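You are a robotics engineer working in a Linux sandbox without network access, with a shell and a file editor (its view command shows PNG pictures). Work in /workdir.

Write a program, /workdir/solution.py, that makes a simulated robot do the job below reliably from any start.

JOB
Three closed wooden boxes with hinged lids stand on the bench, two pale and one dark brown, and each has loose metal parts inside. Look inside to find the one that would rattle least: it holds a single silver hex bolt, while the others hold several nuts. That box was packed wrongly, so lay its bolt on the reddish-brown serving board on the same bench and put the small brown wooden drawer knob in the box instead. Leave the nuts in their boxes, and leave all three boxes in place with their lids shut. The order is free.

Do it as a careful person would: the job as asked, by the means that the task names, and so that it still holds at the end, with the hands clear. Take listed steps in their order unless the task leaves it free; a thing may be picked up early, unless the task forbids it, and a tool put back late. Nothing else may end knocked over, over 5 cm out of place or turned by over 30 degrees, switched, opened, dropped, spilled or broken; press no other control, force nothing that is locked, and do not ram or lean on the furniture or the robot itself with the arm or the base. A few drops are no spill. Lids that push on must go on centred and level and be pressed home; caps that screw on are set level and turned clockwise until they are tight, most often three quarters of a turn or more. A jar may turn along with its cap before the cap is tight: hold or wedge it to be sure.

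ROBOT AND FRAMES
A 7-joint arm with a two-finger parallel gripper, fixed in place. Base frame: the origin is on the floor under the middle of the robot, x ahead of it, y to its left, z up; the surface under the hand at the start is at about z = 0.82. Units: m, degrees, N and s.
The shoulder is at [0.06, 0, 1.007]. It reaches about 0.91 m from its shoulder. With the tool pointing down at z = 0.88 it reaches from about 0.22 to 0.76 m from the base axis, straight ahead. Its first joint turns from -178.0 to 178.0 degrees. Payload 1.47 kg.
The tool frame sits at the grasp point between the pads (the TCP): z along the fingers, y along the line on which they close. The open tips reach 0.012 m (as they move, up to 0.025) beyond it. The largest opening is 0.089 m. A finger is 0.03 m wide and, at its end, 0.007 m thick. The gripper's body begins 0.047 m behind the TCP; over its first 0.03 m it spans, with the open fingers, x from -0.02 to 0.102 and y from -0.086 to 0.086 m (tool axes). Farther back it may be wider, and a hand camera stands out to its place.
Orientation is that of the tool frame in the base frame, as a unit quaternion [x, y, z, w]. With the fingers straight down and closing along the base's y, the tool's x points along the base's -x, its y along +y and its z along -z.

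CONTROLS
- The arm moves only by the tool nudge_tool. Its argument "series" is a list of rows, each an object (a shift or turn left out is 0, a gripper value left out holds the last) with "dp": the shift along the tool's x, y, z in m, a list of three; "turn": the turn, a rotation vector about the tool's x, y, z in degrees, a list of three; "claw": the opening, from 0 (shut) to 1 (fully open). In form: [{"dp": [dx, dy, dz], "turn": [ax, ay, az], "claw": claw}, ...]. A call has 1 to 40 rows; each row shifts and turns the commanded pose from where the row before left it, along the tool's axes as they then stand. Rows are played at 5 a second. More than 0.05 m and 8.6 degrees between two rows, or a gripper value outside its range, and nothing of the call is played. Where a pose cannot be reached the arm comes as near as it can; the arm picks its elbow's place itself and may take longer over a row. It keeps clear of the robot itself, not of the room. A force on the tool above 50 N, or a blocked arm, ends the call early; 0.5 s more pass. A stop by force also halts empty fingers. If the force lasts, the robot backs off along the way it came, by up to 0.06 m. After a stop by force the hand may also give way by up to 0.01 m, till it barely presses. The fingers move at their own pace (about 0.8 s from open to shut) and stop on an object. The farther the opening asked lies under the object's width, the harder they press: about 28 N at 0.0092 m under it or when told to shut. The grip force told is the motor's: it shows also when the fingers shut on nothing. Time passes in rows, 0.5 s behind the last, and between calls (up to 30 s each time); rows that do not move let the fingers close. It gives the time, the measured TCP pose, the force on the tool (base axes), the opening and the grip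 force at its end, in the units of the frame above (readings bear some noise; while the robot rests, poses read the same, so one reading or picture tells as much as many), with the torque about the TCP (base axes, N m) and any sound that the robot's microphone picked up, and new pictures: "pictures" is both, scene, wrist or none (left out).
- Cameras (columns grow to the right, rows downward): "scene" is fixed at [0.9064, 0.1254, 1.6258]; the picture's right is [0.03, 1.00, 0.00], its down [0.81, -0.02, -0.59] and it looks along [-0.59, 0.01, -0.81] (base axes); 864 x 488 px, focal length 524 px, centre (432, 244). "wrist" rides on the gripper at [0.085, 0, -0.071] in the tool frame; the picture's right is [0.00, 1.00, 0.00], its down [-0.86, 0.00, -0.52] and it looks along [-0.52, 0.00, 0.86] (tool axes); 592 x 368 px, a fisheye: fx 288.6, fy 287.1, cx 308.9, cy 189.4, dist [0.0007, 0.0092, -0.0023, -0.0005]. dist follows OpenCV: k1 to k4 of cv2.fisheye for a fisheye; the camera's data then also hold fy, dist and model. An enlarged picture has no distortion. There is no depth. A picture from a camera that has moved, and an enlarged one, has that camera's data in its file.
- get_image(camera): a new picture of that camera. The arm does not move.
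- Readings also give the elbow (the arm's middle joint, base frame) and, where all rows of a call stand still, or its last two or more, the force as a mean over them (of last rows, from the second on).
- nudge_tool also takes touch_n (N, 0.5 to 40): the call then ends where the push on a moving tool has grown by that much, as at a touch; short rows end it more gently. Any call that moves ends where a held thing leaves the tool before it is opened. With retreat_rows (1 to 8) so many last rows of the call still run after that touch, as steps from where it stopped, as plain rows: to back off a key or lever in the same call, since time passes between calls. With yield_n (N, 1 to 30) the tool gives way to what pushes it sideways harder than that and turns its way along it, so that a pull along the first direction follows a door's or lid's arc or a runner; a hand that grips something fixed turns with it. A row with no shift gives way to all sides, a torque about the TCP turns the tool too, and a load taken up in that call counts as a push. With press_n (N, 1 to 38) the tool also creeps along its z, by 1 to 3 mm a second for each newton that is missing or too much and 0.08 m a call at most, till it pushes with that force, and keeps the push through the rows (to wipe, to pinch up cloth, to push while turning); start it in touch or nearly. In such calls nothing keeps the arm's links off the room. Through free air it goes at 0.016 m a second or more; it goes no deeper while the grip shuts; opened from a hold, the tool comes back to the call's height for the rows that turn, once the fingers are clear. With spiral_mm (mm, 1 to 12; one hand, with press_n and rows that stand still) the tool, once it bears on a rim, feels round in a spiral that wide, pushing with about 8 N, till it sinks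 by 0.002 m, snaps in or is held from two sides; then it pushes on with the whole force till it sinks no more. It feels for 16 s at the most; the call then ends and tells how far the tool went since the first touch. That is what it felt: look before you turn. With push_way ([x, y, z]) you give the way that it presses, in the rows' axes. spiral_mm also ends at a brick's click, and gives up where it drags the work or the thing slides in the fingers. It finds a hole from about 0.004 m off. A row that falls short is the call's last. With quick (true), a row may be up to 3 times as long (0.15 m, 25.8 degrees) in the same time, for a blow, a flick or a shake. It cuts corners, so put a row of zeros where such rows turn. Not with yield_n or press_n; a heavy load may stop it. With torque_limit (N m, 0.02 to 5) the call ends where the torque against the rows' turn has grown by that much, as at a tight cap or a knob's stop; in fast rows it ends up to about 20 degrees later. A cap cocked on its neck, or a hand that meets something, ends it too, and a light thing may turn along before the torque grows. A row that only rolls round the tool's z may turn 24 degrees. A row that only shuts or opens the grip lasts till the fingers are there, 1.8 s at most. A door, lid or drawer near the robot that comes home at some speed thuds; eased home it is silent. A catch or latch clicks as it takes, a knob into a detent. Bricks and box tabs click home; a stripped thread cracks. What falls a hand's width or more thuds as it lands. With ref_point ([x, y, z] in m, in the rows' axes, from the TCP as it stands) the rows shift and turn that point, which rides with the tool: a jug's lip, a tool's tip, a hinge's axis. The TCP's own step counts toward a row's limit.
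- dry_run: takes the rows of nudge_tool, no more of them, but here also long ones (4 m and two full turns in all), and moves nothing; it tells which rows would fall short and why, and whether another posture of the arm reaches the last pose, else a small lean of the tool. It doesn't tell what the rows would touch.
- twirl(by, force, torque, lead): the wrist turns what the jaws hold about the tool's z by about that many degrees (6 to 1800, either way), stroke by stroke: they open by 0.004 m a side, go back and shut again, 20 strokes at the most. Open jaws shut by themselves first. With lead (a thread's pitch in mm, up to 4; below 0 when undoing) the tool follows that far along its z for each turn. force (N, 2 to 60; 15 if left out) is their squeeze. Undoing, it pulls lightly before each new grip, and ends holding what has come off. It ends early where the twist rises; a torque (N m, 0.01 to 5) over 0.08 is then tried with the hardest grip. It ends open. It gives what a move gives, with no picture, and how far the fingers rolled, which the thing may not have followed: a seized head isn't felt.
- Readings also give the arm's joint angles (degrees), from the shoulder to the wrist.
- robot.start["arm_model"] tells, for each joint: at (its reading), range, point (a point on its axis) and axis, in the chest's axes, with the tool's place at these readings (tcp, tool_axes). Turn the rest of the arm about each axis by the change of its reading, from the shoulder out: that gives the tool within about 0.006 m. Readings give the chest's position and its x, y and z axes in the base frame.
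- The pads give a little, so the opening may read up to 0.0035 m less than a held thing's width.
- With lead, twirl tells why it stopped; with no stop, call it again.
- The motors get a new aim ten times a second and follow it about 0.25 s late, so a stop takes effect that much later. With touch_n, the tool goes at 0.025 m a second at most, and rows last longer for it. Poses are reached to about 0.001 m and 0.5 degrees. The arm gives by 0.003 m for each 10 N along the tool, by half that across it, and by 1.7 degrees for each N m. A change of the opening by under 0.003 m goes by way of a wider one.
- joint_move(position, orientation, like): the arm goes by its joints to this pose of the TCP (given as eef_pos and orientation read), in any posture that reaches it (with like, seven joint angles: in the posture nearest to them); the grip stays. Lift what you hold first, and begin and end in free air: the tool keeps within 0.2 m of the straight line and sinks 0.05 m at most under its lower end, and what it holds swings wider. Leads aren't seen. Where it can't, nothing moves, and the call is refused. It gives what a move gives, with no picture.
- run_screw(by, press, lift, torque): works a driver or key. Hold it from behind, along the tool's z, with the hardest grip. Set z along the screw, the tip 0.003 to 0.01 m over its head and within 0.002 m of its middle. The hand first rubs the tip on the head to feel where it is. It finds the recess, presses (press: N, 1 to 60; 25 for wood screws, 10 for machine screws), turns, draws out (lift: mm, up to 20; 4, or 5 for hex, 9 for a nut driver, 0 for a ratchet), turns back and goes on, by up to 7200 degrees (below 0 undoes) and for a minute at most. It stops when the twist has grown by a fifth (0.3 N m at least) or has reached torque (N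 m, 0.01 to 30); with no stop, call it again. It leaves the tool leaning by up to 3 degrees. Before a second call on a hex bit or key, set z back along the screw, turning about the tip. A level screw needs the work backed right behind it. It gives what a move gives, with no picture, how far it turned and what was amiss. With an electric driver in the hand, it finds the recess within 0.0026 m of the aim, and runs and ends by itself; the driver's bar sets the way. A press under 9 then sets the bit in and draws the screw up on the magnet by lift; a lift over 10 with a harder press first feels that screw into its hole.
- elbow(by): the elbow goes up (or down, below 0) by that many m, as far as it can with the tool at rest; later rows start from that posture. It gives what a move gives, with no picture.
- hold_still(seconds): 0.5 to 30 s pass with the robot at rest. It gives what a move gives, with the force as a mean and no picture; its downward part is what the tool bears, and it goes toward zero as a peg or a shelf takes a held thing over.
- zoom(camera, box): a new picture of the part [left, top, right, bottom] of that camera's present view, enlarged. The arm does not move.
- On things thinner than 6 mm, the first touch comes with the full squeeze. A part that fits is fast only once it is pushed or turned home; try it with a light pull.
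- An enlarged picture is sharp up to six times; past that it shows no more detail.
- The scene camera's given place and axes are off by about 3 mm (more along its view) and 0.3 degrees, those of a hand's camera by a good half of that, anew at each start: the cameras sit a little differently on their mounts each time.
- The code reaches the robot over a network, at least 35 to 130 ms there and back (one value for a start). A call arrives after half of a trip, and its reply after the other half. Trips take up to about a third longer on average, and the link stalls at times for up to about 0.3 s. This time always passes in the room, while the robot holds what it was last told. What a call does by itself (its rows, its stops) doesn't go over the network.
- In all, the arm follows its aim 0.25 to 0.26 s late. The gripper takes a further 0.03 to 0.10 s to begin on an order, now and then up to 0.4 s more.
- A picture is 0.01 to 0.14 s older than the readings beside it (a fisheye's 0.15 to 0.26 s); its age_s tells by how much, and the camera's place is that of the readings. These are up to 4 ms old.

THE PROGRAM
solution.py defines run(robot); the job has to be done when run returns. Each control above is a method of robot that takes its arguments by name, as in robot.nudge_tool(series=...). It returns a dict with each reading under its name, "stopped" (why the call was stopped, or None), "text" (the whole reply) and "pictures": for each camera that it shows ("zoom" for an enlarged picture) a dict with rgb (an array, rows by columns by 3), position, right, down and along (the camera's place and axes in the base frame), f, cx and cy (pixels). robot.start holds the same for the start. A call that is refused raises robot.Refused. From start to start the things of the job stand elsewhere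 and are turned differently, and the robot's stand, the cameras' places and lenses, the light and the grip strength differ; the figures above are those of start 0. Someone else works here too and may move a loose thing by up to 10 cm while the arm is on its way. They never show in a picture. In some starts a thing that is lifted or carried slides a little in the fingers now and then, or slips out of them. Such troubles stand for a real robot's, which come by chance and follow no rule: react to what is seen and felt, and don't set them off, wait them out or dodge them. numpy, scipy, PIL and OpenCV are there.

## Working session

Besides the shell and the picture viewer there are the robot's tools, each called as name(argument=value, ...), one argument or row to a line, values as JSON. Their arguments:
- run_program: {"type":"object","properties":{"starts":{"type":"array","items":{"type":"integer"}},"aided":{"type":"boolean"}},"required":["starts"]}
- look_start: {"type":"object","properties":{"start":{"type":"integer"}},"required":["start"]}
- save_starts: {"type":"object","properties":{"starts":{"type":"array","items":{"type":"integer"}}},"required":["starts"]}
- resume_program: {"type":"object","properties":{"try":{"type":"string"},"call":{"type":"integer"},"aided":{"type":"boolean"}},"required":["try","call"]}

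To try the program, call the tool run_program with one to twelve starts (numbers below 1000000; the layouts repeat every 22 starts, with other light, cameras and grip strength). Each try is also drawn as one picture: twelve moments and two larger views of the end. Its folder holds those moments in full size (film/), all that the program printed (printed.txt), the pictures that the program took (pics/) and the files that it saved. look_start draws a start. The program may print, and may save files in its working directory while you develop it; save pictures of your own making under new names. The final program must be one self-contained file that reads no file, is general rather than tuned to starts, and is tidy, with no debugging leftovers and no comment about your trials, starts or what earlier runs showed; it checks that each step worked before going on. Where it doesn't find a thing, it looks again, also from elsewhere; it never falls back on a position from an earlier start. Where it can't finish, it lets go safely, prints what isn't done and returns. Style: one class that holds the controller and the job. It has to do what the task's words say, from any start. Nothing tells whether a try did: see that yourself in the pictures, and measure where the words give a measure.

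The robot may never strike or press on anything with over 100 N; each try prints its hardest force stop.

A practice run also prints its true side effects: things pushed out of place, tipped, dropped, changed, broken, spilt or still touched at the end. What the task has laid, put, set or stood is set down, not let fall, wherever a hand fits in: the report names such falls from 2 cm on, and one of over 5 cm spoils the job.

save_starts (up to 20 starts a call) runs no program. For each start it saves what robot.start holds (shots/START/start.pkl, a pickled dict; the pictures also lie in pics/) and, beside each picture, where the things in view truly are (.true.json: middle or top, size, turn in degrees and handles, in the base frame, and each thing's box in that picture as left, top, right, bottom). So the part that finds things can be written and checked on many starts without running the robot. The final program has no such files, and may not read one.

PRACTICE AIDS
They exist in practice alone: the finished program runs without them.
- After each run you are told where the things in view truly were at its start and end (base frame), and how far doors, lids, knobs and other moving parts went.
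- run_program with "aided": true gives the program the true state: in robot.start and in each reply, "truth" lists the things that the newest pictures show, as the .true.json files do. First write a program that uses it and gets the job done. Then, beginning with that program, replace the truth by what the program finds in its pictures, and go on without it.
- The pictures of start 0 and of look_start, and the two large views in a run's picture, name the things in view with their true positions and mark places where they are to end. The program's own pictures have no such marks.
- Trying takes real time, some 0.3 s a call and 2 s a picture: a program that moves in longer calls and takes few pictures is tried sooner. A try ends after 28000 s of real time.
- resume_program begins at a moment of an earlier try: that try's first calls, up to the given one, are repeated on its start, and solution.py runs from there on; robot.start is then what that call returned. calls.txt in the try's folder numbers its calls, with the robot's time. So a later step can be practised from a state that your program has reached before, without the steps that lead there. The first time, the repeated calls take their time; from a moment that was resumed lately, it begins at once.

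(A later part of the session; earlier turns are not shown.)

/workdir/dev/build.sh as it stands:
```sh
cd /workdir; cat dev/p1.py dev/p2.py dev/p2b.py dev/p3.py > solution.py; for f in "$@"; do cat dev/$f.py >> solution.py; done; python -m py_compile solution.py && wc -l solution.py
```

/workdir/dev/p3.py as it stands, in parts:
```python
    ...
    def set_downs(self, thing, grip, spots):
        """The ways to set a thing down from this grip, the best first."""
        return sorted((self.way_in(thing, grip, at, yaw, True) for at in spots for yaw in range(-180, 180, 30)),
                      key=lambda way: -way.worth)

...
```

```bash
cd /workdir && cat dev/p2.py dev/p2b.py
```

```text
    # ---------------------------------------------------------------- pictures

    def view_from(self, picture, pose=None, width=None):
        """A picture with its colour tones, and a mask of the pixels that show the room and not the hand."""
        view = Item(**picture)
        view.fisheye = picture.get("model") == "fisheye"
        view.fy = picture.get("fy", picture["f"])
        view.frame = np.array([picture["right"], picture["down"], picture["along"]], float).T
        view.image = cv2.GaussianBlur(picture["rgb"].astype(np.float32), (0, 0), 0.7) + 6
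        free = np.ones(view.image.shape[:2], np.uint8)
        if view.fisheye:
            rows, columns = np.indices(free.shape)
            free[np.hypot(columns - view.cx, rows - view.cy) > 1.07 * view.f] = 0
        if pose is not None:
            for cloud in self.hand_parts(width)[:11] + ([] if self.held is None else [self.held.grip.load]):
                points = pose[0] + cloud @ pose[1].T
                points = points[(points - view.position) @ view.along > 0.01]
                if len(points) > 2:
                    hull = cv2.convexHull(np.clip(self.project(view, points), -4000, 4000).astype(np.int32))
                    cv2.fillConvexPoly(free, hull, 0)
        view.free = ndimage.minimum_filter(free, int(view.f / 22) | 1, mode="nearest")
        view.free[[0, 1, -2, -1]] = view.free[:, [0, 1, -2, -1]] = 0
        return view

    def snap(self):
        return self.view_from(self.robot.get_image(camera="wrist")["pictures"]["wrist"], self.pose, self.width)

    def enlarge(self, view, point, radius):
        """A new, enlarged picture of the place round a point of the present view."""
        size = np.array(view.free.shape[::-1])
        middle = self.project(view, point)
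        half = 1.1 * radius * view.f / np.linalg.norm(point - view.position)
        box = np.clip(np.r_[middle - half, middle + half], 0, np.r_[size, size]).astype(int)
        if (box[2:] - box[:2]).min() < 24:
            return view
        reply = self.robot.zoom(camera="wrist", box=box.tolist())
        return self.view_from(reply["pictures"]["zoom"], self.pose, self.width)

    def eye(self, view, mount=None):
        """The hand camera's place and axes, corrected for how it sits on its mount."""
        mount = self.mount if mount is None else mount
        return view.position + view.frame @ mount[:3], view.frame @ Rotation.from_rotvec(mount[3:]).as_matrix()

    def project(self, view, points, mount=None):
        position, frame = self.eye(view, mount)
        x, y, z = np.moveaxis((points - position.astype(points.dtype)) @ frame.astype(points.dtype), -1, 0)
        if view.fisheye:
            radius = np.maximum(np.hypot(x, y), 1e-9)
            angle = np.arctan2(radius, z)
            scale = angle * np.polyval(np.array([*view.dist[::-1], 1], points.dtype), angle ** 2) / radius
        else:
            scale = 1 / np.maximum(z, 1e-4)
        return np.stack([view.cx + view.f * x * scale, view.cy + view.fy * y * scale], -1)

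    @staticmethod
    def sample(image, pixels):
        return cv2.remap(image, (pixels - 0.5).astype(np.float32), None, cv2.INTER_LINEAR, borderValue=1)

    def is_free(self, view, pixels):
        return cv2.remap(view.free, (pixels - 0.5).astype(np.float32), None, cv2.INTER_NEAREST) > 0

    @staticmethod
    def hidden(points, eye, solids, grow):
        """Which points lie in or behind the solids, seen from the eye."""
        out = np.zeros(points.shape[:-1], bool)
        for centre, axes, half in solids:
            origin, ray = (points - centre) @ axes, (eye - points) @ axes
            ray = np.where(np.abs(ray) < 1e-9, 1e-9, ray)
            a, b = (-half - grow - origin) / ray, (half + grow - origin) / ray
            out |= np.minimum(np.maximum(a, b).min(-1), 1) > np.maximum(np.minimum(a, b).max(-1), 0)
        return out

    def plan_view(self, view, height, area, cell, behind=()):
        """The picture as a map of a level plane, with tones counted from the bench's own."""
        xs, ys = (np.arange(a, b, cell) for a, b in area)
        points = np.stack(np.meshgrid(xs, ys, [height], indexing="ij"), -1)[:, :, 0].astype(np.float32)
        pixels = self.project(view, points)
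        colour = self.sample(view.image, pixels) + 1e-3
        tone = np.log(colour)
        warm = tone[..., 0] - tone[..., 1] - float(self.bench_tone[0])
        gold = tone[..., 1] - tone[..., 2] - float(self.bench_tone[1])
        seen, eye = self.is_free(view, pixels).astype(np.uint8), self.eye(view)[0]
        for centre, axes, half in behind:
            corners = centre + (self.CORNERS * (half + [0.0015, 0.0015, 0])) @ axes.T
            if corners[:, 2].max() > height:
                depth = eye[2] - np.clip(corners[:, 2:], height, eye[2] - 0.02)
                shadow = eye[:2] + (corners[:, :2] - eye[:2]) * (eye[2] - height) / depth
                cells = np.round((shadow - [xs[0], ys[0]]) / cell)[:, ::-1].astype(np.int32)
                cv2.fillConvexPoly(seen, cv2.convexHull(cells), 0)
        return Item(points=points, colour=colour, warm=warm, gold=gold, light=tone[..., 1], seen=seen > 0, cell=cell)

    @staticmethod
    def around(point, radius):
        return [(v - radius, v + radius) for v in point[:2]]

    @staticmethod
    def disc(diameter):
        return cv2.getStructuringElement(cv2.MORPH_ELLIPSE, (int(diameter) | 1,) * 2)

    def blobs(self, chart, mask, speck):
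        """The patches of a mask that are thicker than `speck`, with their measures."""
        mask = cv2.morphologyEx(mask.astype(np.uint8), cv2.MORPH_OPEN, self.disc(speck / chart.cell))
        labels, _ = ndimage.label(mask)
        edge = ndimage.binary_dilation(~chart.seen, iterations=2, border_value=1)
        found = []
        for label, window in enumerate(ndimage.find_objects(labels), 1):
            patch = ndimage.binary_fill_holes(labels[window] == label)
            xy = chart.points[window][patch][:, :2]
            if len(xy) < 12:
                continue
            middle, sides, angle = cv2.minAreaRect((xy * 1000).astype(np.float32))
            found.append(Item(xy=xy, centre=xy.mean(0), area=len(xy) * chart.cell ** 2, middle=np.array(middle) / 1000,
                              length=max(sides) / 1000 + chart.cell, breadth=min(sides) / 1000 + chart.cell,
                              angle=angle if sides[0] > sides[1] else angle + 90, cut=edge[window][patch].any(),
                              warm=np.median(chart.warm[window][patch]), light=np.median(chart.light[window][patch])))
        return found

    def bare(self, chart):
        """Where the map shows the bench's own wood."""
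        lit = chart.light > np.percentile(chart.light[chart.seen], 85) - 0.55
        return chart.seen & lit & (np.abs(chart.warm) < 0.09) & (np.abs(chart.gold) < 0.15)

    def study_bench(self, view):
        """Learn the camera's colour cast from the wood that fills most of a view from above, then the bench's bounds."""
        chart = self.plan_view(view, self.BENCH, ((0.44, 0.72), (-0.15, 0.5)), 0.004)
        pale = chart.seen & (chart.light > np.median(chart.light[chart.seen]) - 0.1)
        self.bench_tone = self.bench_tone + [np.median(chart.warm[pale]), np.median(chart.gold[pale])]
        chart = self.bench_map = self.plan_view(view, self.BENCH, self.WORK_AREA, 0.004)
        patches = [blob.xy for blob in self.blobs(chart, self.bare(chart), 0.03) if blob.area > 0.02]
        if patches:
            self.bench_area = np.percentile(np.vstack(patches), (0.2, 99.8), axis=0).T

    @staticmethod
    def brass(warm, gold):
        return np.minimum(gold - 2 * warm, 1.2 * gold)

    # ---------------------------------------------------------------- finding boxes

    def box_edges(self, view, pose, reach):
        """Points on a box's visible edges, and how much of an edge the picture has to either side of each."""
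        eye, parts = self.eye(view)[0], self.box_parts(pose)
        local, along, owner = [], [], []
        for index, (centre, axes, half) in enumerate(parts):
            facing = (eye - centre) @ axes
            for k, (si, sj) in itertools.product(range(3), itertools.product((-1, 1), repeat=2)):
                i, j = (k + 1) % 3, (k + 2) % 3
                faces = int(si * facing[i] > half[i]) + int(sj * facing[j] > half[j])
                if faces == 0 or (faces == 2 and index == 2):
                    continue
                line = np.zeros((max(1, int(half[k] / (0.001 if index == 2 else 0.004))), 3))
                line[:, i], line[:, j] = si * half[i], sj * half[j]
                line[:, k] = 0.9 * half[k] * ((np.arange(len(line)) + 0.5) * 2 / len(line) - 1)
                local.append(line)
                along += [axes[:, k]] * len(line)
                owner += [index] * len(line)
        edges = Item(view=view, local=np.vstack(local), owner=np.array(owner))
        points = self.edge_points(edges, pose)
        pixels = self.project(view, points)
        keep = self.is_free(view, pixels[None])[0] & ~self.hidden(points, eye, parts, -0.0003)
        if keep.sum() < 20:
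            return None
        edges.local, edges.owner, edges.pixels = edges.local[keep], edges.owner[keep], pixels[keep]
        tangent = self.project(view, points[keep] + 0.001 * np.array(along)[keep]) - edges.pixels
        normal = np.c_[-tangent[:, 1], tangent[:, 0]] / (np.linalg.norm(tangent, axis=1, keepdims=True) + 1e-9)
        normal *= np.sign(((edges.pixels - self.project(view, parts[2][0])) * normal).sum(1))[:, None]
        scale = view.f / np.linalg.norm(points[keep] - eye, axis=1)
        edges.gauge = normal / scale[:, None]
        edges.offsets = np.arange(-reach, reach + 1e-6, 0.00025)
        spots = edges.pixels[:, None] + (edges.offsets[None] * scale[:, None])[..., None] * normal[:, None]
        inner, outer = (self.sample(view.image, spots + side * 1.2 * normal[:, None]) for side in (-1, 1))
        change = (inner - outer) / ndimage.uniform_filter1d((inner + outer) / 2 + 1, 25, axis=1, mode="nearest")
        warm, gold = change[..., 0] - change[..., 1], change[..., 1] - change[..., 2]
        tones = [np.log(side + 1e-3) for side in (inner, outer)]
        yellow = [np.clip(self.brass(t[..., 0] - t[..., 1] - self.bench_tone[0],
                                     t[..., 1] - t[..., 2] - self.bench_tone[1]), 0, 0.6) for t in tones]
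        edges.strength = np.where(edges.owner[:, None] == 2, 2 * np.maximum(yellow[0] - yellow[1], 0),
                                  np.sqrt(4 * warm ** 2 + 2 * gold ** 2 + change[..., 1] ** 2))
        edges.strength *= self.is_free(view, spots)
        return edges

    def edge_points(self, edges, pose):
        centres, axes, _ = (np.array(column)[edges.owner] for column in zip(*self.box_parts(pose)))
        return centres + np.einsum("nij,nj->ni", axes, edges.local)

    def edge_shift(self, edges, pose, mount=None):
        """How far each edge point moves across its edge when the box is at `pose`."""
        return ((self.project(edges.view, self.edge_points(edges, pose), mount) - edges.pixels) * edges.gauge).sum(1)

    def search_box(self, view, pose):
        """The pose within about a centimetre that puts the most of the box's edges on the picture's."""
        edges = self.box_edges(view, pose, 0.022)
        if edges is None:
            return pose
        units = np.diag([0.0015, 0.0015, 1.5, 1.0])
        slopes = np.array([self.edge_shift(edges, pose + unit) for unit in units]) / 0.00025
        spans = [range(-7, 8), range(-7, 8), range(-4, 5), range(-5, 6) if pose[3] > 45 else [0]]
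        trials = np.array(list(itertools.product(*spans)), np.float32)
        worth = ndimage.gaussian_filter1d(edges.strength / (edges.strength + 0.3), 3, axis=1)
        worth *= np.where(edges.owner == 2, 2, 1)[:, None]
        count = len(edges.offsets)
        totals = [worth[np.arange(len(worth)), np.clip(part @ slopes + count / 2, 0, count - 1).astype(int)].sum(1)
                  for part in np.array_split(trials, 15)]
        return pose + trials[np.argmax(np.concatenate(totals))] @ units

    def match_edges(self, view, pose, reach):
        """Pair each edge point with the strongest edge of the picture within reach."""
        edges = self.box_edges(view, pose, reach)
        if edges is not None:
            best = (edges.strength * (1 - 0.4 * (edges.offsets / reach) ** 2)).argmax(1)
            peak = edges.strength[np.arange(len(best)), best]
            top = np.maximum(edges.strength - 0.8 * peak[:, None], 0) + 1e-9
            top *= np.abs(edges.offsets - edges.offsets[best, None]) < 0.0016
            edges.found = top @ edges.offsets / top.sum(1)
            edges.weight = np.minimum(peak / 0.2, 1) * (best > 0) * (best < len(edges.offsets) - 1)
        return edges

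    def fit_boxes(self, views, poses, reaches=(0.003, 0.002), calibrate=False):
        """Refine box poses on the edges in the views, and the camera's mount with them if asked to."""
        poses = np.array(poses, float)
        units = np.array([0.001, 0.001, 0.5, 0.5])
        mount_units = np.array([0.0017] * 3 + [0.003] * 3)
        for reach in reaches:
            matched = [(k, self.match_edges(view, pose, reach)) for view in views for k, pose in enumerate(poses)]
            for _ in range(3):
                normal, pull = 0.01 * np.eye(6 + poses.size), np.zeros(6 + poses.size)
                normal[:6, :6] += 12 * np.eye(6)
                pull[:6] -= 12 * self.mount / mount_units * calibrate
                for k, edges in matched:
                    if edges is None:
                        continue
                    shift = self.edge_shift(edges, poses[k])
                    jac = np.zeros((len(shift), len(pull)))
                    for i in range(4 if poses[k, 3] > 45 else 3):
                        jac[:, 6 + 4 * k + i] = self.edge_shift(edges, poses[k] + np.eye(4)[i] * units) - shift
                    for i in range(6 * calibrate):
                        jac[:, i] = self.edge_shift(edges, poses[k], self.mount + np.eye(6)[i] * mount_units) - shift
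                    miss = edges.found - shift
                    weight = edges.weight / (1 + (miss / (0.3 * reach)) ** 2) / 0.001 ** 2
                    normal += jac.T @ (weight[:, None] * jac)
                    pull += jac.T @ (weight * miss)
                step = np.linalg.solve(normal, pull)
                self.mount = self.mount + step[:6] * mount_units
                poses += step[6:].reshape(-1, 4) * units
        return poses

    def box_score(self, view, pose):
        """The shares of the wood's edges and of the tab's that the picture bears out."""
        edges = self.match_edges(view, pose, 0.004)
        if edges is None:
            return 0.0, 0.0
        good = edges.weight * (np.abs(edges.found) < 0.0022)
        return [good[part].sum() / max(part.sum(), 15) for part in (edges.owner < 2, edges.owner == 2)]

    def locate_box(self, view, guess):
        """The pose of a box near the guess and how well it fits, or None."""
        pose = self.fit_boxes([view], [self.search_box(view, np.array(guess, float))])[0]
        wood, tab = self.box_score(view, pose)
        return Item(pose=pose, score=wood + tab) if wood > 0.25 and tab > 0.4 else None

    def detect_boxes(self, views, lid=0.0):
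        """Poses of the boxes, lids at about this angle, that show a brass tab in one view and their edges in two."""
        tab = self.box_parts([0, 0, 0, lid])[2][0]
        found = []
        for view in views:
            chart = self.plan_view(view, tab[2], self.WORK_AREA, 0.001)
            for blob in self.blobs(chart, chart.seen & (self.brass(chart.warm, chart.gold) > 0.3), 0.005):
                if not (0.028 < blob.length < 0.054 and blob.breadth < 0.03):
                    continue
                for yaw in (blob.angle % 180 - 90, blob.angle % 180 + 90):
                    fit = self.locate_box(view, [*(blob.middle - (self.turn("z", yaw) @ tab)[:2]), yaw, lid])
                    if fit is not None:
                        fit.score += max((self.box_score(other, self.search_box(other, fit.pose))[0]
                                          for other in views if other is not view), default=0.5)
                        found.append(fit)
        kept = []
        for fit in sorted(found, key=lambda fit: -fit.score):
            if fit.score > 1.85 and all(np.linalg.norm(fit.pose[:2] - other.pose[:2]) > 0.14 for other in kept):
                kept.append(fit)
        return kept

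    # ---------------------------------------------------------------- finding loose things

    @staticmethod
    def reddish(chart):
        return chart.seen & (chart.warm > 0.18) & (chart.warm > 0.6 * chart.gold)

    def detect_board(self, view):
        """The reddish board: the middle of its broad part, its cuboids, and whether all of that part was seen."""
        chart = self.plan_view(view, self.BOARD_TOP, self.bench_area + [-0.06, 0.06], 0.002, self.all_boxes())
        red = cv2.morphologyEx(self.reddish(chart).astype(np.uint8), cv2.MORPH_CLOSE, self.disc(9))
        bare = np.median(chart.light[chart.seen])
        blobs = [b for b in self.blobs(chart, red, 0.05) if b.warm > 0.22 and b.light > bare - 0.7 and b.length < 0.21]
        if not blobs:
            return None
        body = max(blobs, key=lambda blob: blob.area)
        middle, axes = np.array([*body.middle, self.BENCH + 0.008]), self.turn("z", body.angle)
        along, across = ((chart.points[red > 0] - middle) @ axes[:, :2]).T
        beyond = along[(np.abs(across) < 0.018) & (np.abs(np.abs(along) - 0.12) < 0.025)]
        handle = middle + np.copysign(0.12, beyond.sum()) * axes[:, 0]
        return Item(at=np.array([*(middle + 0.05 * (handle - middle))[:2], self.BOARD_TOP]),
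                    whole=0.14 < body.length < 0.19 and 0.11 < body.breadth < 0.135,
                    solids=[(middle, axes, np.array([0.085, 0.060, 0.008])),
                            (handle, axes, np.array([0.042, 0.018, 0.008]))])

    def zone_mean(self, image, inner, outer, weight=np.ones_like):
        """A map's mean over a ring round each cell, radii in knob radii, weighted by the direction."""
        spot = np.arange(-32, 33)[:, None] + 1j * np.arange(-32, 33)
        radius = np.abs(spot) * 0.001 / (self.KNOB_WIDTH / 2)
        kernel = ((radius >= inner) & (radius < outer)) * weight(np.angle(spot))
        return cv2.filter2D(image.astype(np.float32), -1, (kernel / np.count_nonzero(kernel)).astype(np.float32))

    def knob_by_colour(self, chart, tones, slopes, level):
        """Score for a round patch that differs from the ground on all sides; unseen cells count as plain ground."""
        ground = chart.seen[::6, ::6] & self.lies_flat(chart.points[::6, ::6], level, 0.0)
        if not ground.any():
            return np.zeros(chart.seen.shape)
        grain = chart.seen * sum(s ** 2 for s in slopes) / (sum(np.abs(s) ** 2 for s in slopes) + 0.03 ** 2)
        roundness = (self.zone_mean(grain.real, 0.92, 1.08, lambda angle: np.cos(2 * angle))
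                     + self.zone_mean(grain.imag, 0.92, 1.08, lambda angle: np.sin(2 * angle)))
        tones = [np.where(chart.seen, tone, np.median(tone[::6, ::6][ground])) for tone in tones]
        faces, contrast = [self.zone_mean(tone, 0, 0.9) for tone in tones], 0.5
        for side in np.arange(4) * np.pi / 2:
            beside = [self.zone_mean(tone, 1.2, 1.7, lambda angle: np.cos(angle - side) > 0.7) for tone in tones]
            contrast = np.minimum(contrast, np.linalg.norm(np.subtract(faces, beside), axis=0))
        score = roundness + 1.6 * contrast
        score[score > 0.9] *= self.lies_flat(chart.points[score > 0.9], level, 0.019 if level == self.BOARD_TOP else 0.01)
        return score

    def knob_by_texture(self, chart, slopes):
        """Score for a patch that breaks the grain of the board, whose colour the knob shares."""
        along = complex(*self.board.solids[0][1][:2, 0])
        rough = np.linalg.norm([(slope / along).real for slope in slopes], axis=0) > 0.02
        labels, _ = ndimage.label(~self.reddish(chart))
        foreign = (labels > 0) & (np.bincount(labels.ravel())[labels] > 100)
        score = 2 * self.zone_mean(rough & ~ndimage.binary_dilation(foreign, iterations=5), 0, 1.1)
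        score[score > 0.9] *= self.distance(chart.points[score > 0.9] - self.KNOB_BRIM * self.UP, self.board.solids) < 0.004
        return score

    def detect_knob(self, view, level, area):
        """The best reddish patch of the knob's size that stands at this level, or None."""
        blanked = self.all_boxes()
        if level == self.BENCH and self.board is not None:
            blanked += [(centre, axes, half + 0.01 * self.UP) for centre, axes, half in self.board.solids]
        chart = self.plan_view(view, level + self.KNOB_BRIM, area, 0.001, blanked)
        red = self.zone_mean(self.reddish(chart), 0, 0.9) > 0.6
        if not red.any():
            return None
        tones = (2 * chart.warm, chart.gold, 0.7 * chart.light)
        slopes = [ndimage.gaussian_filter(tone, 1, order=(1, 0)) + 1j * ndimage.gaussian_filter(tone, 1, order=(0, 1))
                  for tone in tones]
        score = red * self.knob_by_colour(chart, tones, slopes, level)
        if level == self.BOARD_TOP and score.max() < self.SURE:
            score = np.maximum(score, red * self.knob_by_texture(chart, slopes))
        if score.max() <= 0.9:
            return None
        return Item(at=np.array([*chart.points.reshape(-1, 3)[score.argmax(), :2], level]), angle=0.0, score=score.max())

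    def detect_metal(self, view, level, area):
        """The grey patches on the wood at this level."""
        cell = 0.001 if view.fisheye else 0.0005
        chart = self.plan_view(view, level + 0.005, area, cell, self.obstacles(without=self.knob))
        if not chart.seen.any():
            return []
        red, blue = chart.colour[..., 0], chart.colour[..., 2]
        ratio = np.clip(200 * blue / red, 0, 255).astype(np.uint8)
        ratio[~chart.seen] = np.median(ratio[chart.seen])
        grey = chart.seen & (blue - red * cv2.medianBlur(ratio, int(0.05 / cell) | 1) / 200 > 20)
        grey = cv2.morphologyEx(grey.astype(np.uint8), cv2.MORPH_CLOSE, self.disc(0.0025 / cell))
        return [b for b in self.blobs(chart, grey, 0.0015) if self.lies_flat(np.array([[*b.centre, level]]), level, 0.002)]

    def detect_bolt(self, view, level, area):
        """The patch of metal at this level that is most like the bolt, long and slim, or None."""
        slim = [b for b in self.detect_metal(view, level, area)
                if abs(b.length - self.BOLT_LENGTH) < 0.009 and b.breadth < 0.018 and b.area < 0.0115 * b.length]
        if not slim:
            return None
        blob = min(slim, key=lambda b: abs(b.length - self.BOLT_LENGTH))
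        axis = np.linalg.eigh(np.cov(blob.xy.T))[1][:, 1]
        along = (blob.xy - blob.centre) @ axis
        middle = blob.centre + axis * (along.min() + along.max()) / 2
        return Item(at=np.array([*middle, level]), angle=np.degrees(np.arctan2(axis[1], axis[0])),
                    score=1.4 - 45 * abs(blob.length - self.BOLT_LENGTH))
```

```bash
cd /workdir && sed -n 1,300p dev/p3.py
```

```text
    # ---------------------------------------------------------------- looking about

    def camera_pose(self, eye, axes):
        return eye - axes @ self.CAMERA, axes

    def within_easy_reach(self, pose):
        joints = self.inverse(*pose)
        return joints is not None and joints[3] > 45 and self.arm_clearance([pose], self.obstacles()) > 0.015

    def look_at(self, point, distance, used=None):
        """A picture of a point from as straight above as can be had, but not from a place in `used`."""
        used = [] if used is None else used
        rim = point + 0.02 * self.CORNERS * [1, 1, 0] + 0.02 * self.UP
        options = []
        for slant, yaw in itertools.product((0, 12, -12, 24, 36), range(-180, 180, 30)):
            eye = point - distance * self.hand(yaw, slant)[:, 2]
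            pose = self.camera_pose(eye, self.hand(yaw, slant + 6 - self.CAMERA_LEAN))
            if any(np.linalg.norm(eye - other) < 0.25 * distance for other in used):
                continue
            if self.within_easy_reach(pose) and self.clearance([pose], self.FULL_OPEN, self.obstacles()) > 0.02:
                covered = self.hidden(rim, eye, self.all_boxes(), 0.0).mean()
                effort = np.abs(self.inverse(*pose) - self.joints).max()
                options.append((5 * abs(slant) + effort + 400 * covered, pose, eye))
        if not options:
            raise RuntimeError("the camera cannot get over the place")
        _, poses, eyes = zip(*sorted(options, key=lambda option: option[0])[:4])
        used.append(eyes[self.travel(*poses, width=self.viewing_width)])
        return self.snap()

    def sweep(self, near):
        """Pictures of one part of the bench after the other, beginning near a point."""
        spots = [np.array([x, y, self.BENCH]) for x in (0.46, 0.68) for y in (-0.05, 0.2, 0.45)]
        for spot in sorted(spots, key=lambda spot: np.linalg.norm(spot[:2] - near[:2])):
            try:
                yield self.look_at(spot, 0.36)
            except RuntimeError as error:
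                print(f"Passing over a part of the bench: {error}")

    def find_boxes(self):
        """Survey the bench from above, and calibrate the hand camera on the boxes from opposite sides."""
        lookouts = [(np.array([0.50, 0.22, 1.17]), self.hand(180, -31)), (np.array([0.45, 0.33, 1.14]), self.hand(0)),
                    (np.array([0.48, 0.42, 1.17]), self.hand(180, -38)), (np.array([0.46, 0.16, 1.15]), self.hand(0)),
                    (np.array([0.38, 0.45, 1.15]), self.hand(15))]
        views, found = [], []
        for lookout in lookouts:
            self.state = self.robot.joint_move(
                position=lookout[0].tolist(), orientation=Rotation.from_matrix(lookout[1]).as_quat().tolist(),
                like=self.inverse(*lookout).tolist())
            views.append(self.snap())
            if len(views) == 1:
                self.study_bench(views[0])
            else:
                found = self.detect_boxes(views)[:3]
            if len(found) == 3:
                break
        else:
            raise RuntimeError(f"only {len(found)} of the three boxes were seen")
        found.sort(key=lambda fit: np.linalg.norm(fit.pose[:2]))
        self.boxes = [Item(pose=fit.pose, from_above=True, has_nuts=False) for fit in found]
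        self.board = self.detect_board(views[0])
        self.spot(self.knob, views[0], [(self.BENCH, self.bench_area)])
        self.choose_reach(self.boxes[0])
        position, axes = self.tab_pose(self.boxes[0], 0)
        self.travel((position + [-0.02, 0, 0.15], axes), width=self.FULL_OPEN)
        poses = self.fit_boxes(views + [self.snap()], [box.pose for box in self.boxes],
                               (0.006, 0.005, 0.004, 0.003, 0.002), calibrate=True)
        for box, pose in zip(self.boxes, poses):
            box.pose = pose

    def find_board(self):
        """Make sure of the board's place with a picture from above, and give that picture."""
        near = self.pose[0] if self.board is None else self.board.at
        for view in itertools.chain([] if self.board is None else [self.look_at(near, 0.30)], self.sweep(near)):
            board, used = self.detect_board(view), []
            while board is not None and not board.whole and len(used) < 3:
                view = self.look_at(board.at, 0.30, used)
                board = self.detect_board(view)
            if board is not None and board.whole:
                self.board = board
                return view
        raise RuntimeError("the reddish board was not found")

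    def supports(self, near, radius):
        """The levels that a loose thing may lie on near a point, each with the area to search."""
        places = [(self.FLOOR if box.pose[3] > 45 else self.LID_TOP, self.around(box.pose, 0.11)) for box in self.boxes]
        if self.board is not None:
            places.append((self.BOARD_TOP, self.around(self.board.at, 0.17)))
        places.append((self.BENCH, self.bench_area + [-0.04, 0.04]))
        limits = self.around(near, radius + 0.035)
        places = [(level, np.c_[np.maximum(area, limits)[:, 0], np.minimum(area, limits)[:, 1]])
                  for level, area in places]
        return [(level, area) for level, area in places if np.diff(area).min() > 0.05]

    def sightings(self, thing, view, places=None):
        """What looks like the thing, the likeliest first: in the places, or wherever the view is steep enough."""
        if places is None:
            places = self.supports(view.position, view.position[2] - self.BENCH)
        fits = (thing.detect(view, level, area) for level, area in places)
        return sorted((fit for fit in fits if fit is not None), key=lambda fit: -fit.score)

    def spot(self, thing, view, places, least=0.0):
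        """Look for the bolt or the knob in a picture and note where it is; tell whether it is there."""
        fits = [fit for fit in self.sightings(thing, view, places) if fit.score > least]
        if fits:
            thing.at, thing.angle = fits[0].at, fits[0].angle
        return bool(fits)

    def confirm(self, thing, view, near, least=0.0):
        """Look for a thing in an enlarged picture of the place near a point."""
        return self.spot(thing, self.enlarge(view, near, 0.06), self.supports(near, 0.025), least)

    def find(self, thing):
        """Find the bolt or the knob where it was last, else anywhere on the bench, and confirm it from close above."""
        near, doubtful = self.pose[0] if thing.at is None else thing.at, []

        def proves_true(fit, least):
            try:
                return self.confirm(thing, self.look_at(fit.at, 0.26), fit.at, least)
            except RuntimeError as error:
                print(f"Passing over something like the {thing.name}: {error}")
                return False

        first = [] if thing.at is None else [self.look_at(near, 0.26)]
        if first and self.confirm(thing, first[0], near, self.SURE):
            return
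        inside = (self.look_in(box) for box in self.boxes if box.pose[3] > 45)
        for view in itertools.chain(first, inside, self.sweep(near)):
            for fit in self.sightings(thing, view):
                if fit.score > self.SURE and proves_true(fit, self.SURE):
                    return
                doubtful.append(fit)
        if not any(proves_true(fit, 0.0) for fit in sorted(doubtful, key=lambda fit: -fit.score)[:4]):
            thing.at = None
            raise RuntimeError(f"the {thing.name} was not found")

    # ---------------------------------------------------------------- lids

    def tab_pose(self, box, angle, sag=0.0):
        """The hand with its pads' corners on the tab: from above, or nearly level for a box farther off."""
        x, y, yaw, _ = box.pose
        axes = self.hand(yaw, 15 + 0.05 * angle) if box.from_above else self.hand(yaw + 180, -55 - 0.15 * angle)
        grip = [x, y, self.BENCH - sag] + self.turn("z", yaw) @ (self.HINGE + self.turn("y", angle) @ self.TAB_GRIP)
        return grip - axes @ self.PAD_CORNER, axes

    def choose_reach(self, box):
        others = self.obstacles(without=box)
        for box.from_above in (True, False):
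            arc = [self.tab_pose(box, angle) for angle in range(0, 101, 20)]
            if min(self.arm_clearance(arc, others), self.clearance(arc, 0.055, others)) > 0.004:
                return
        raise RuntimeError("a lid is out of reach")

    def look_in(self, box):
        """A picture of a box from above, from which its place and its lid's angle are measured anew."""
        x, y, yaw, lid = box.pose
        offset, axes = ([-0.065, 0, 0.28], self.hand(yaw)) if box.from_above else (
            [-0.03, 0, 0.31], self.hand(yaw + 180, -45))
        usual, used = self.camera_pose([x, y, self.BENCH] + self.turn("z", yaw) @ offset, axes), []
        for attempt in range(4):
            if attempt == 0 and self.within_easy_reach(usual):
                self.travel(usual, width=self.viewing_width)
                view = self.snap()
            else:
                view = self.look_at(np.array([x, y, self.FLOOR]), 0.30, used)
            if self.measure_box(box, view, (lid, self.LID_OPEN, 0, 88)):
                return view
        raise RuntimeError("a box was not seen where it stood")

    def measure_box(self, box, view, angles):
        """Update a box's pose from a picture, trying its lid at each of the angles; tell whether it was seen."""
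        for angle in angles:
            fit = self.locate_box(view, [*box.pose[:3], angle])
            if fit is not None and fit.score > 1.15:
                box.pose = fit.pose
                return True
        for angle in {0.0 if angle < 45 else self.LID_OPEN for angle in angles}:
            for fit in self.detect_boxes([view], angle):
                if np.linalg.norm(fit.pose[:2] - box.pose[:2]) < 0.12:
                    box.pose = fit.pose
                    return True
        return False

    def pinching(self):
        return abs(self.width - 2 * self.TAB[1][1]) < 0.004 and self.state["grasp_force"] > 1.0

    def swing_lid(self, box, angles, sags):
        """Pinch the tab lightly by its sides, so that it can turn between the pads, and lead it round the hinge."""
        start = self.tab_pose(box, box.pose[3])
        if self.follow([start], step=0.01, touch_n=8.0):
            raise RuntimeError("the fingers met something on their way to a tab")
        self.settle(start)
        for squeeze in (0.0383, 0.0374, 0.0364):
            self.set_opening(squeeze)
            if self.state["grasp_force"] > 2.5:
                break
        if not self.pinching():
            raise RuntimeError("the fingers did not get hold of a tab")
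        arc = [self.tab_pose(box, angle, sag) for angle, sag in zip(angles, sags)]
        stopped = self.follow(arc, step=0.012)
        held = self.pinching()
        if stopped and held:
            reached = np.argmin([np.linalg.norm(position - self.pose[0]) for position, _ in arc])
            self.follow(arc[:reached][::-1] + [start], step=0.008)
        self.set_opening(0.055)
        self.shift(0.01 * self.UP - 0.035 * self.pose[1][:, 2])
        box.pose[3] = angles[-1] if held and not stopped else self.LID_OPEN

    def before_tab(self, box):
        position, axes = self.tab_pose(box, box.pose[3])
        return position - 0.04 * axes[:, 2], axes

    def open_lid(self, box):
        """Open a box, if it is shut, and give a picture of its inside."""
        for _ in range(4):
            if box.pose[3] < 45:
                self.choose_reach(box)
                self.travel(self.before_tab(box), width=0.055)
                expected = box.pose
                if self.measure_box(box, self.snap(), [0]):
                    if np.linalg.norm(box.pose[:2] - expected[:2]) > 0.006:
                        continue
                    angles = np.linspace(0, self.LID_OPEN, 26)[1:]
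                    self.swing_lid(box, angles, 0.0015 * np.sin(np.radians(angles)) ** 2)
            view = self.look_in(box)
            if box.pose[3] > 45:
                return view
        raise RuntimeError("a lid did not stay open")

    def shut_lid(self, box):
        """Ease a lid shut, and see that it is."""
        for _ in range(3):
            self.look_in(box)
            if box.pose[3] < 45:
                return
            self.travel(self.before_tab(box), width=0.055)
            angles = np.r_[np.arange(box.pose[3] - 4, 9, -4), 7.5, 5.5, 4, np.linspace(3, 0, 11)]
            self.swing_lid(box, angles, 0.001 * np.clip(np.minimum(box.pose[3] - angles, angles) / 20, 0, 1))
            if box.pose[3] < 45 and self.measure_box(box, self.snap(), [0]):
                return
            box.pose[3] = self.LID_OPEN
        raise RuntimeError("a lid did not shut")

    # ---------------------------------------------------------------- picking up and setting down

    def grips(self, thing, lean):
        """The ways to take a thing with this lean of the hand; a way's doubt counts against the room that it leaves."""
        if thing is self.knob:
            kinds = [(turn, self.KNOB_WIDTH, opening, doubt)
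                     for opening, doubt in ((0.062, 0), (0.048, 0.003)) for turn in range(0, 180, 30)]
            asides, low_end = [0.0], 0.0
        else:
            kinds = [(turn, self.BOLT_SHANK, 0.028 + 0.0006 * abs(turn), 1e-4 * abs(turn)) for turn in range(-40, 41, 20)]
            kinds += [(90 + turn, self.BOLT_LENGTH, 0.064, 0.001 + 2e-4 * abs(turn)) for turn in (-15, 0, 15)]
            asides, low_end = np.linspace(-0.01, 0.01, 5), 0.01 * np.clip(lean / 15, -1, 1)
        axes, slope, grips = self.hand(0, lean), np.radians(lean), []
        for (turn, width, opening, doubt), aside, flip in itertools.product(kinds, asides, (0, 180)):
            raised = 0.016 * abs(np.sin(slope)) - aside * np.sin(slope)
            depth = (thing.grip_height - thing.tip_gap - raised) / np.cos(slope)
            foot = [aside, 0, self.tip(width) - depth] - thing.grip_height * axes[2]
            half = [0.015, 0.015] if thing is self.knob else [0.007, 0.025] if width > 0.03 else [0.025, 0.007]
            ends_on_pads = width < self.BOLT_LENGTH or abs(foot[0]) + width / 2 * abs(np.cos(np.radians(turn))) < 0.014
            if depth > 0.001 and ends_on_pads:
                grips.append(Item(yaw=thing.angle + turn + flip, lean=lean, width=width, opening=opening, foot=foot,
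                                  load=foot + (self.CORNERS + self.UP) * [*half, thing.grip_height / 2] @ axes,
                                  doubt=doubt + 0.2 * abs(aside - low_end) + 1e-4 * abs(lean)))
        return sorted(grips, key=lambda grip: grip.doubt)

    def grip_pose(self, grip, at, yaw):
        axes = self.hand(yaw, grip.lean)
        return at - axes @ grip.foot, axes

    def way_in(self, thing, grip, at, yaw, loaded):
        """The better straight way down to a grip, along the fingers or plumb, with the gap that it leaves."""
        position, axes = self.grip_pose(grip, at, yaw)
        way = Item(grip=grip, at=at, yaw=yaw, gap=-1.0, worth=-1.0)
        solids = self.obstacles(without=thing)
        opening, load = (grip.width + 0.012, grip.load) if loaded else (grip.opening, None)
        for back in [-axes[:, 2], self.UP][:2 if grip.lean else 1]:
            line = [(position + distance * back, axes) for distance in np.linspace(0, 0.10, 6)]
            gap = min(self.clearance(line, opening, solids, at[2], load), thing.ample_room)
            if gap > max(way.gap, 0):
                gap = min(gap, self.arm_clearance(line[::5], solids))
            if gap > max(way.gap, 0):
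                way.gap, way.back = gap, back
                way.worth = gap - 1e-5 * np.abs(self.inverse(position, axes) - self.joints).max()
        return way

    def set_downs(self, thing, grip, spots):
        """The ways to set a thing down from this grip, the best first."""
        return sorted((self.way_in(thing, grip, at, yaw, True) for at in spots for yaw in range(-180, 180, 30)),
                      key=lambda way: -way.worth)

    def choose_grip(self, thing, spots, room):
        """The grip that leaves the most room both where the thing lies and where it is to go, or None."""
        best, most, onward = None, -1.0, {}
        grips = [grip for lean in (0, 8, 15, 22, 30, -15, -30) for grip in self.grips(thing, lean)]
        for grip in sorted(grips, key=lambda grip: grip.doubt):
            if most > thing.ample_room - grip.doubt:
                break
            way = self.way_in(thing, grip, thing.at, grip.yaw, False)
```

```bash
cd /workdir && sed -n 300,600p dev/p3.py
```

```text
            way = self.way_in(thing, grip, thing.at, grip.yaw, False)
            if way.gap < room or way.worth - grip.doubt < most:
                continue
            if grip.lean not in onward:
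                onward[grip.lean] = self.set_downs(thing, grip, spots)[0]
            then = onward[grip.lean]
            turn = np.abs(self.inverse(*self.grip_pose(grip, way.at, way.yaw))[6]
                          - self.inverse(*self.grip_pose(then.grip, then.at, then.yaw))[6]) if then.gap > 0 else 0
            worth = min(way.gap, then.gap + 0.002) + way.worth - way.gap - grip.doubt - 1e-5 * turn
            if then.gap >= room and worth > most:
                best, most = way, worth
        return best

    def lift_off(self, way):
        """The shift along a way in that gets a thing clear of the box or the ground."""
        return (0.078 if way.at[2] == self.FLOOR else 0.03) * way.back / way.back[2]

    def hover(self, thing, spots, room):
        """Bring the open hand over a thing and see that it is still there; give the way down, or None."""
        steady = False
        for _ in range(4):
            way = self.choose_grip(thing, spots, room)
            if way is None:
                return None
            angle, (position, axes) = thing.angle, self.grip_pose(way.grip, way.at, way.yaw)
            self.travel((position + 0.10 * way.back, axes), width=way.grip.opening)
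            if steady:
                return way
            seen = self.confirm(thing, self.snap(), way.at)
            turned = (thing.angle - angle + 90) % 180 - 90
            if seen and np.linalg.norm(thing.at - way.at) < 0.012 and abs(turned) < 8:
                if thing is self.bolt:  # the knob's stem throws a slanting view off
                    way.at, way.yaw = thing.at, way.yaw + turned
                return way
            self.find(thing)
            steady = np.linalg.norm(thing.at - way.at) < 0.006
        raise RuntimeError(f"the {thing.name} was not where the hand came for it")

    def pick_up(self, thing, spots, room=0.0005):
        """Take up a thing so that it can be set down at one of the spots; False if no grip has room for that."""
        way = self.hover(thing, spots, room)
        if way is None:
            return False
        grip, (position, axes) = way.grip, self.grip_pose(way.grip, way.at, way.yaw)
        by_feel = thing.tip_gap == self.GRAZE
        stop = position + (0.006 if by_feel else 0) * way.back
        touched = self.follow([(position + 0.085 * way.back, axes), (stop, axes)], step=0.01, touch_n=6.0)
        if not touched:
            self.settle((stop, axes))
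            touched = by_feel and self.feel_down(position[2] - 0.013)
        elif np.linalg.norm(self.pose[0] - stop) > 0.014:
            raise RuntimeError(f"the fingers met something on their way to the {thing.name}")
        if touched:
            self.shift((self.tip(grip.width) - self.tip(grip.opening) + self.GRAZE) * self.UP)
        self.set_opening(0)
        if not (0.005 < self.width < 0.058 if thing is self.bolt else 0.012 < self.width < 0.046):
            raise RuntimeError(f"the fingers did not get hold of the {thing.name}")
        grip.width = self.width
        self.held, thing.grip = thing, grip
        self.shift(self.lift_off(way), step=0.012)
        self.check_hold()
        return True

    def carry_over(self, spots):
        """Bring the thing in the hand over the spot that has the most room; give the way down to it."""
        ways = [way for way in self.set_downs(self.held, self.held.grip, spots)[:8] if way.gap > 0]
        if not ways:
            raise RuntimeError(f"there is no room to set the {self.held.name} down")
        return ways[self.travel(*(self.grip_pose(way.grip, way.at + self.lift_off(way), way.yaw) for way in ways))]

    def set_down(self, way):
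        """Lower the thing in the hand till it bears on the ground, let go and back off."""
        thing = self.held
        position, axes = self.grip_pose(way.grip, way.at, way.yaw)
        touched = self.follow([(position + 0.010 * self.UP, axes)], step=0.006, touch_n=5.0)
        self.check_hold()
        touched = touched or self.feel_down(position[2] - 0.012)
        self.check_hold()
        if not touched or self.pose[0][2] > position[2] + self.KNOB_HEIGHT:
            raise RuntimeError(f"the {thing.name} did not come to rest at the height expected")
        self.held, thing.at = None, way.at
        self.set_opening(max(self.width + 0.012, 0.046 if thing is self.knob else 0.024))
        self.shift(0.09 * way.back, step=0.012)

    def free_spots(self, near):
        """Bare places on the bench, well away from the boxes and within easy reach, the nearest first."""
        chart = self.bench_map
        points = chart.points[cv2.erode(self.bare(chart).astype(np.uint8), self.disc(0.06 / chart.cell)) > 0][::23]
        points = points.astype(float) * [1, 1, 0] + self.BENCH * self.UP
        room = np.minimum(self.distance(points, self.all_boxes()) - 0.04, self.distance(points, self.obstacles()))
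        worth = np.minimum(room, 0.06) - np.maximum(np.linalg.norm(points[:, :2], axis=1) - 0.68, 0)
        return points[np.argsort(0.05 * np.linalg.norm(points - near, axis=1) - worth)[:3]]

    # ---------------------------------------------------------------- the job

    def find_bolt_box(self):
        """Look into the boxes, the nearest first, and shut again each that holds nuts."""
        for box in self.boxes:
            if not box.has_nuts:
                view, used, middle = self.open_lid(box), [], np.array([*box.pose[:2], self.FLOOR])
                while True:
                    close, area = self.enlarge(view, middle, 0.08), self.around(box.pose, 0.085)
                    nuts = [b for b in self.detect_metal(close, self.FLOOR, area) if b.area > 0.012 * b.length]
                    if self.spot(self.bolt, close, [(self.FLOOR, area)]) and not nuts:
                        self.bolt_box = box
                        return
                    box.has_nuts = sum(nut.area for nut in nuts) > 0.0004
                    if box.has_nuts or len(used) == 2:
                        break
                    view = self.look_at(middle, 0.28, used)
            if box.pose[3] > 45:
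                self.shut_lid(box)
        raise RuntimeError("no box showed a single bolt")

    def bolt_on_board(self):
        return self.lies_flat(self.bolt.at[None], self.BOARD_TOP, 0.028)[0] and self.bolt.at[2] == self.BOARD_TOP

    def board_below(self):
        """Whether the board, red or pink with glare, is still under the hand."""
        chart = self.plan_view(self.snap(), self.BOARD_TOP, self.around(self.board.at, 0.036), 0.002, self.all_boxes())
        return (self.reddish(chart) | (chart.warm - chart.gold > 0.06))[chart.seen].sum() >= 0.85 * chart.seen.sum()

    def lay_bolt(self):
        """Take the bolt from wherever it is, lay it in the middle of the board and see that it lies there."""
        bolt, view = self.bolt, self.find_board()
        if self.held is None:
            if bolt.at is not None and bolt.at[2] == self.FLOOR:
                view = self.look_in(self.bolt_box)
            if bolt.at is None or not self.confirm(bolt, view, bolt.at):
                self.find(bolt)
            fell, bolt.dropped = bolt.dropped, False
            if self.bolt_on_board() and not fell:
                return
            if not self.take(bolt, [self.board.at]):
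                if bolt.at[2] == self.FLOOR:
                    self.drag_bolt()
                raise RuntimeError("there was no room to grip the bolt")
        way = self.carry_over([self.board.at])
        if not self.board_below():
            self.find_board()
            way = self.carry_over([self.board.at])
        self.set_down(way)
        if not self.confirm(bolt, self.find_board(), bolt.at):
            self.find(bolt)
        if not self.bolt_on_board():
            raise RuntimeError("the bolt does not lie well on the board")

    def drag_bolt(self):
        """Draw the bolt towards the middle of its box with the shut fingertips resting on it."""
        bolt, solids, options = self.bolt, self.obstacles(), []
        pull, along = self.places_in_box()[1] - bolt.at, self.turn("z", bolt.angle)[:, 0]
        for yaw, lean, part, aside in itertools.product(
                range(-180, 180, 30), (0, 12, 24), (-0.015, 0, 0.015), (-0.01, 0, 0.01)):
            axes = self.hand(yaw, lean)
            position = bolt.at + part * along + self.BOLT_SHANK * self.UP - axes @ [aside, 0, self.tip(0)]
            line = [(position - back * axes[:, 2], axes) for back in (0.1, 0.07, 0.04, 0)] + [(position + pull, axes)]
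            gap = min(self.clearance(line, 0, solids, self.FLOOR), 0.004)
            if gap > -0.002 and self.arm_clearance(line, solids) > 0.004:
                options.append((gap - 0.1 * abs(part) - 0.2 * abs(aside) - 5e-5 * lean - 1e-5 * abs(yaw), line))
        if not options:
            raise RuntimeError("there is no room to reach the bolt")
        line = max(options, key=lambda option: option[0])[1]
        position, axes = line[-2]
        self.travel(line[0], width=0)
        if not self.follow([(position - 0.008 * axes[:, 2], axes)], step=0.01, touch_n=6.0):
            if self.feel_down(position[2] - 0.004):
                self.shift(pull, step=0.003, press_n=4.0)
        self.shift(-0.09 * axes[:, 2], step=0.012)

    def take(self, thing, spots):
        """Pick a thing up, shutting the open lid first if that is in the way."""
        if thing.at[2] != self.FLOOR and self.bolt_box.pose[3] > 45:
            if self.pick_up(thing, spots, 0.005):
                return True
            self.shut_lid(self.bolt_box)
        return self.pick_up(thing, spots)

    def knob_in_box(self):
        at = self.knob.at
        return at is not None and at[2] == self.FLOOR and np.linalg.norm(at[:2] - self.bolt_box.pose[:2]) < 0.08

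    def places_in_box(self):
        x, y, yaw, _ = self.bolt_box.pose
        return [[x, y, self.FLOOR] + self.turn("z", yaw) @ [ahead, 0, 0] for ahead in (-0.002, -0.010)]

    def put_knob_in(self):
        """Set the knob down in the bolt's box and see it there; if it is badly placed for that, move it aside first."""
        knob, box = self.knob, self.bolt_box
        if self.held is not knob or box.pose[3] < 45:
            self.let_go()
        for _ in range(3):
            if self.held is knob:
                break
            self.open_lid(box)
            self.find(knob)
            fell, knob.dropped = knob.dropped, False
            if self.knob_in_box():
                if not (fell and self.pick_up(knob, self.places_in_box(), 0.004)):
                    return
            elif not self.pick_up(knob, self.places_in_box(), 0.006):
                aside = self.free_spots(knob.at)
                if not self.take(knob, aside):
                    raise RuntimeError("there is no room to grip the knob")
                self.set_down(self.carry_over(aside))
        if self.held is not knob:
            raise RuntimeError("there is no grip that gets the knob into the box")
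        self.set_down(self.carry_over(self.places_in_box()))
        if not (self.confirm(knob, self.look_in(box), knob.at) and self.knob_in_box()):
            raise RuntimeError("the knob was not seen in the box")

    def shut_all(self):
        for box in self.boxes:
            if box.pose[3] > 45:
                self.shut_lid(box)

    def review(self):
        """See that the knob is not outside its shut box and the bolt still on the board, and put it right if not."""
        view = self.look_at(np.array([*self.bolt_box.pose[:2], self.BENCH]), 0.34)
        strayed = any(fit.score > self.SURE for fit in self.sightings(self.knob, view))
        if strayed or self.held is self.knob or not self.knob_in_box():
            self.put_knob_in()
        self.lay_bolt()

    def let_go(self):
        """Set whatever is in the hand down on a free part of the bench."""
        if self.held is not None:
            self.set_down(self.carry_over(self.free_spots(self.pose[0])))

    def let_go_here(self):
        """Lower whatever is still in the hand onto what is under it."""
        if self.held is not None:
            self.feel_down(self.BENCH)
            self.held = None
            self.set_opening(self.width + 0.014)
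            self.shift(0.09 * self.UP)

    def back_off(self):
        """Get the hand into free air after something went wrong."""
        if self.held is None and self.width < 0.046:
            self.set_opening(self.width + 0.014)
        width, solids = max(self.width, 0.02), self.obstacles(without=self.knob)
        position, axes = self.pose
        if self.clearance([self.pose], width, solids) < 0.018:
            back = max((-axes[:, 2], self.UP), key=lambda back: self.clearance(
                [(position + distance * back, axes) for distance in (0.03, 0.06, 0.09)], width, solids))
            self.shift(0.09 * back, step=0.012)
            self.check_hold()

    def withdraw(self):
        self.travel((np.array([0.42, 0.22, 1.14]), self.hand(0)), width=self.viewing_width)

    @staticmethod
    def succeeds(step):
        try:
            step()
        except Exception as error:
            print(f"Trouble: {error}")
            return False
        return True

    def attempt(self, step, tries):
        """Do a step; if it fails, back off and do it again, then afresh with empty fingers, as also in giving up."""
        for failures in range(tries):
            if self.succeeds(step):
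                return True
            self.succeeds(self.back_off)
            if failures and self.succeeds(self.let_go):
                self.succeeds(self.withdraw)
        if not self.succeeds(self.let_go):
            self.succeeds(self.let_go_here)
        return False

    def run(self):
        known = self.attempt(self.find_boxes, 2) and self.attempt(self.find_bolt_box, 4)
        done = {"finding the box with the bolt": known,
                "laying the bolt on the board": known and self.attempt(self.lay_bolt, 6),
                "putting the knob in the box": known and self.attempt(self.put_knob_in, 6),
                "shutting the lids": self.attempt(self.shut_all, 4)}
        if all(done.values()):
            done["confirming the result"] = self.attempt(self.review, 4)
            done["shutting the lids"] = self.attempt(self.shut_all, 2)
        done["getting the hand clear"] = self.attempt(self.withdraw, 2)
        missing = [name for name, worked in done.items() if not worked]
        print("Not done: " + ", ".join(missing) + "." if missing else "The job is done.")


def run(robot):
    BoxJob(robot).run()
```

```bash
cd /workdir && python - <<'E'
s=open('dev/p3.py').read()
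old='''        ways = [way for way in self.set_downs(self.held, self.held.grip, spots)[:8] if way.gap > 0]
        if not ways:
            raise RuntimeError(f"there is no room to set the {self.held.name} down")
'''
new='''        ways = self.set_downs(self.held, self.held.grip, spots)[:8]
        if ways[0].gap <= 0:
            raise RuntimeError(f"there is no room to set the {self.held.name} down")
        ways = [way for way in ways if way.gap >= min(ways[0].gap, 0.003)]
'''
assert old in s
open('dev/p3.py','w').write(s.replace(old,new))
E
cp dev/p1.py dev/p1_v4.py; cp dev/p2b.py dev/p2b_v4.py; cp dev/p3.py dev/p3_v4.py
sh dev/build.sh tail inject; cat dev/inject.py; awk 'length>120{print FILENAME": "FNR": "length}' dev/p1.py dev/p2.py dev/p2b.py dev/p3.py; python -m pyflakes dev/../solution.py 2>&1 | head
```

```text
1473 solution.py


# ---- dev: emulate drops by opening the fingers on the way
import json
_PLAN = json.load(open('/workdir/dev/plan.json'))
def run(robot):
    import os, zlib
    J = BoxJob(robot)
    key = zlib.crc32(robot.start['pictures']['wrist']['rgb'].tobytes())
    rng = np.random.default_rng(key + _PLAN.get('seed', 0))
    plan = {n: list(v) for n, v in _PLAN.get('drop', {}).items()}
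    follow = J.follow
    def let_fall(t, a):
        J.state = robot.nudge_tool(series=[{'dp': (J.pose[1].T @ a / 2).tolist(), 'claw': min(1, (J.width + 0.016) / 0.089)}] * 2)
        print('dropped', t.name, np.round(J.pose[0], 3))
        J.set_opening(0)
        return 'dropped'
    def f(poses, step=0.035, width=None, **o):
        t = J.held
        if t is not None and step == 0.045 and plan.get(t.name):
            how = plan[t.name].pop(0)
            if how == 'board':
                c, ax, _ = J.board.solids[0]
                keep, plan[t.name] = plan[t.name], []
                spot = c + ax @ [rng.choice([-0.045, 0.06]), rng.uniform(-0.025, 0.025), 0.008]
                J.carry_over([spot]); J.shift(rng.uniform(-0.025, 0.015) * J.UP)
                plan[t.name] = keep
                return let_fall(t, np.zeros(3))
            if how == 'box':
                p, R = J.pose
                follow([(p + [rng.uniform(-0.025, 0.01), rng.choice([-1, 1]) * rng.uniform(0.02, 0.04), 0.008], R @ J.turn('z', rng.uniform(-15, 15)))])
                return let_fall(t, np.zeros(3))
            track = [J.pose] + J.subdivide([J.pose] + list(poses), 0.01, 7.5)
            k = int(rng.uniform(*how) * (len(track) - 1))
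            if k: follow(track[1:k + 1], step=step)
            return let_fall(t, track[min(k + 3, len(track) - 1)][0] - J.pose[0])
        return follow(poses, step, width, **o)
    J.follow = f
    if _PLAN.get('reverse'):
        fb = J.find_boxes
        def g():
            fb(); J.boxes.reverse()
        J.find_boxes = g
    J.run()
    print('t', J.state['t'], 'wall', round(time.time() - _T0))
dev/p1.py: 415: 124
dev/p2.py: 124: 121
dev/p2b.py: 46: 122
dev/p2b.py: 56: 124
dev/p2b.py: 76: 121
dev/p2b.py: 89: 123
dev/p3.py: 252: 122
python3.13: No module named pyflakes
```

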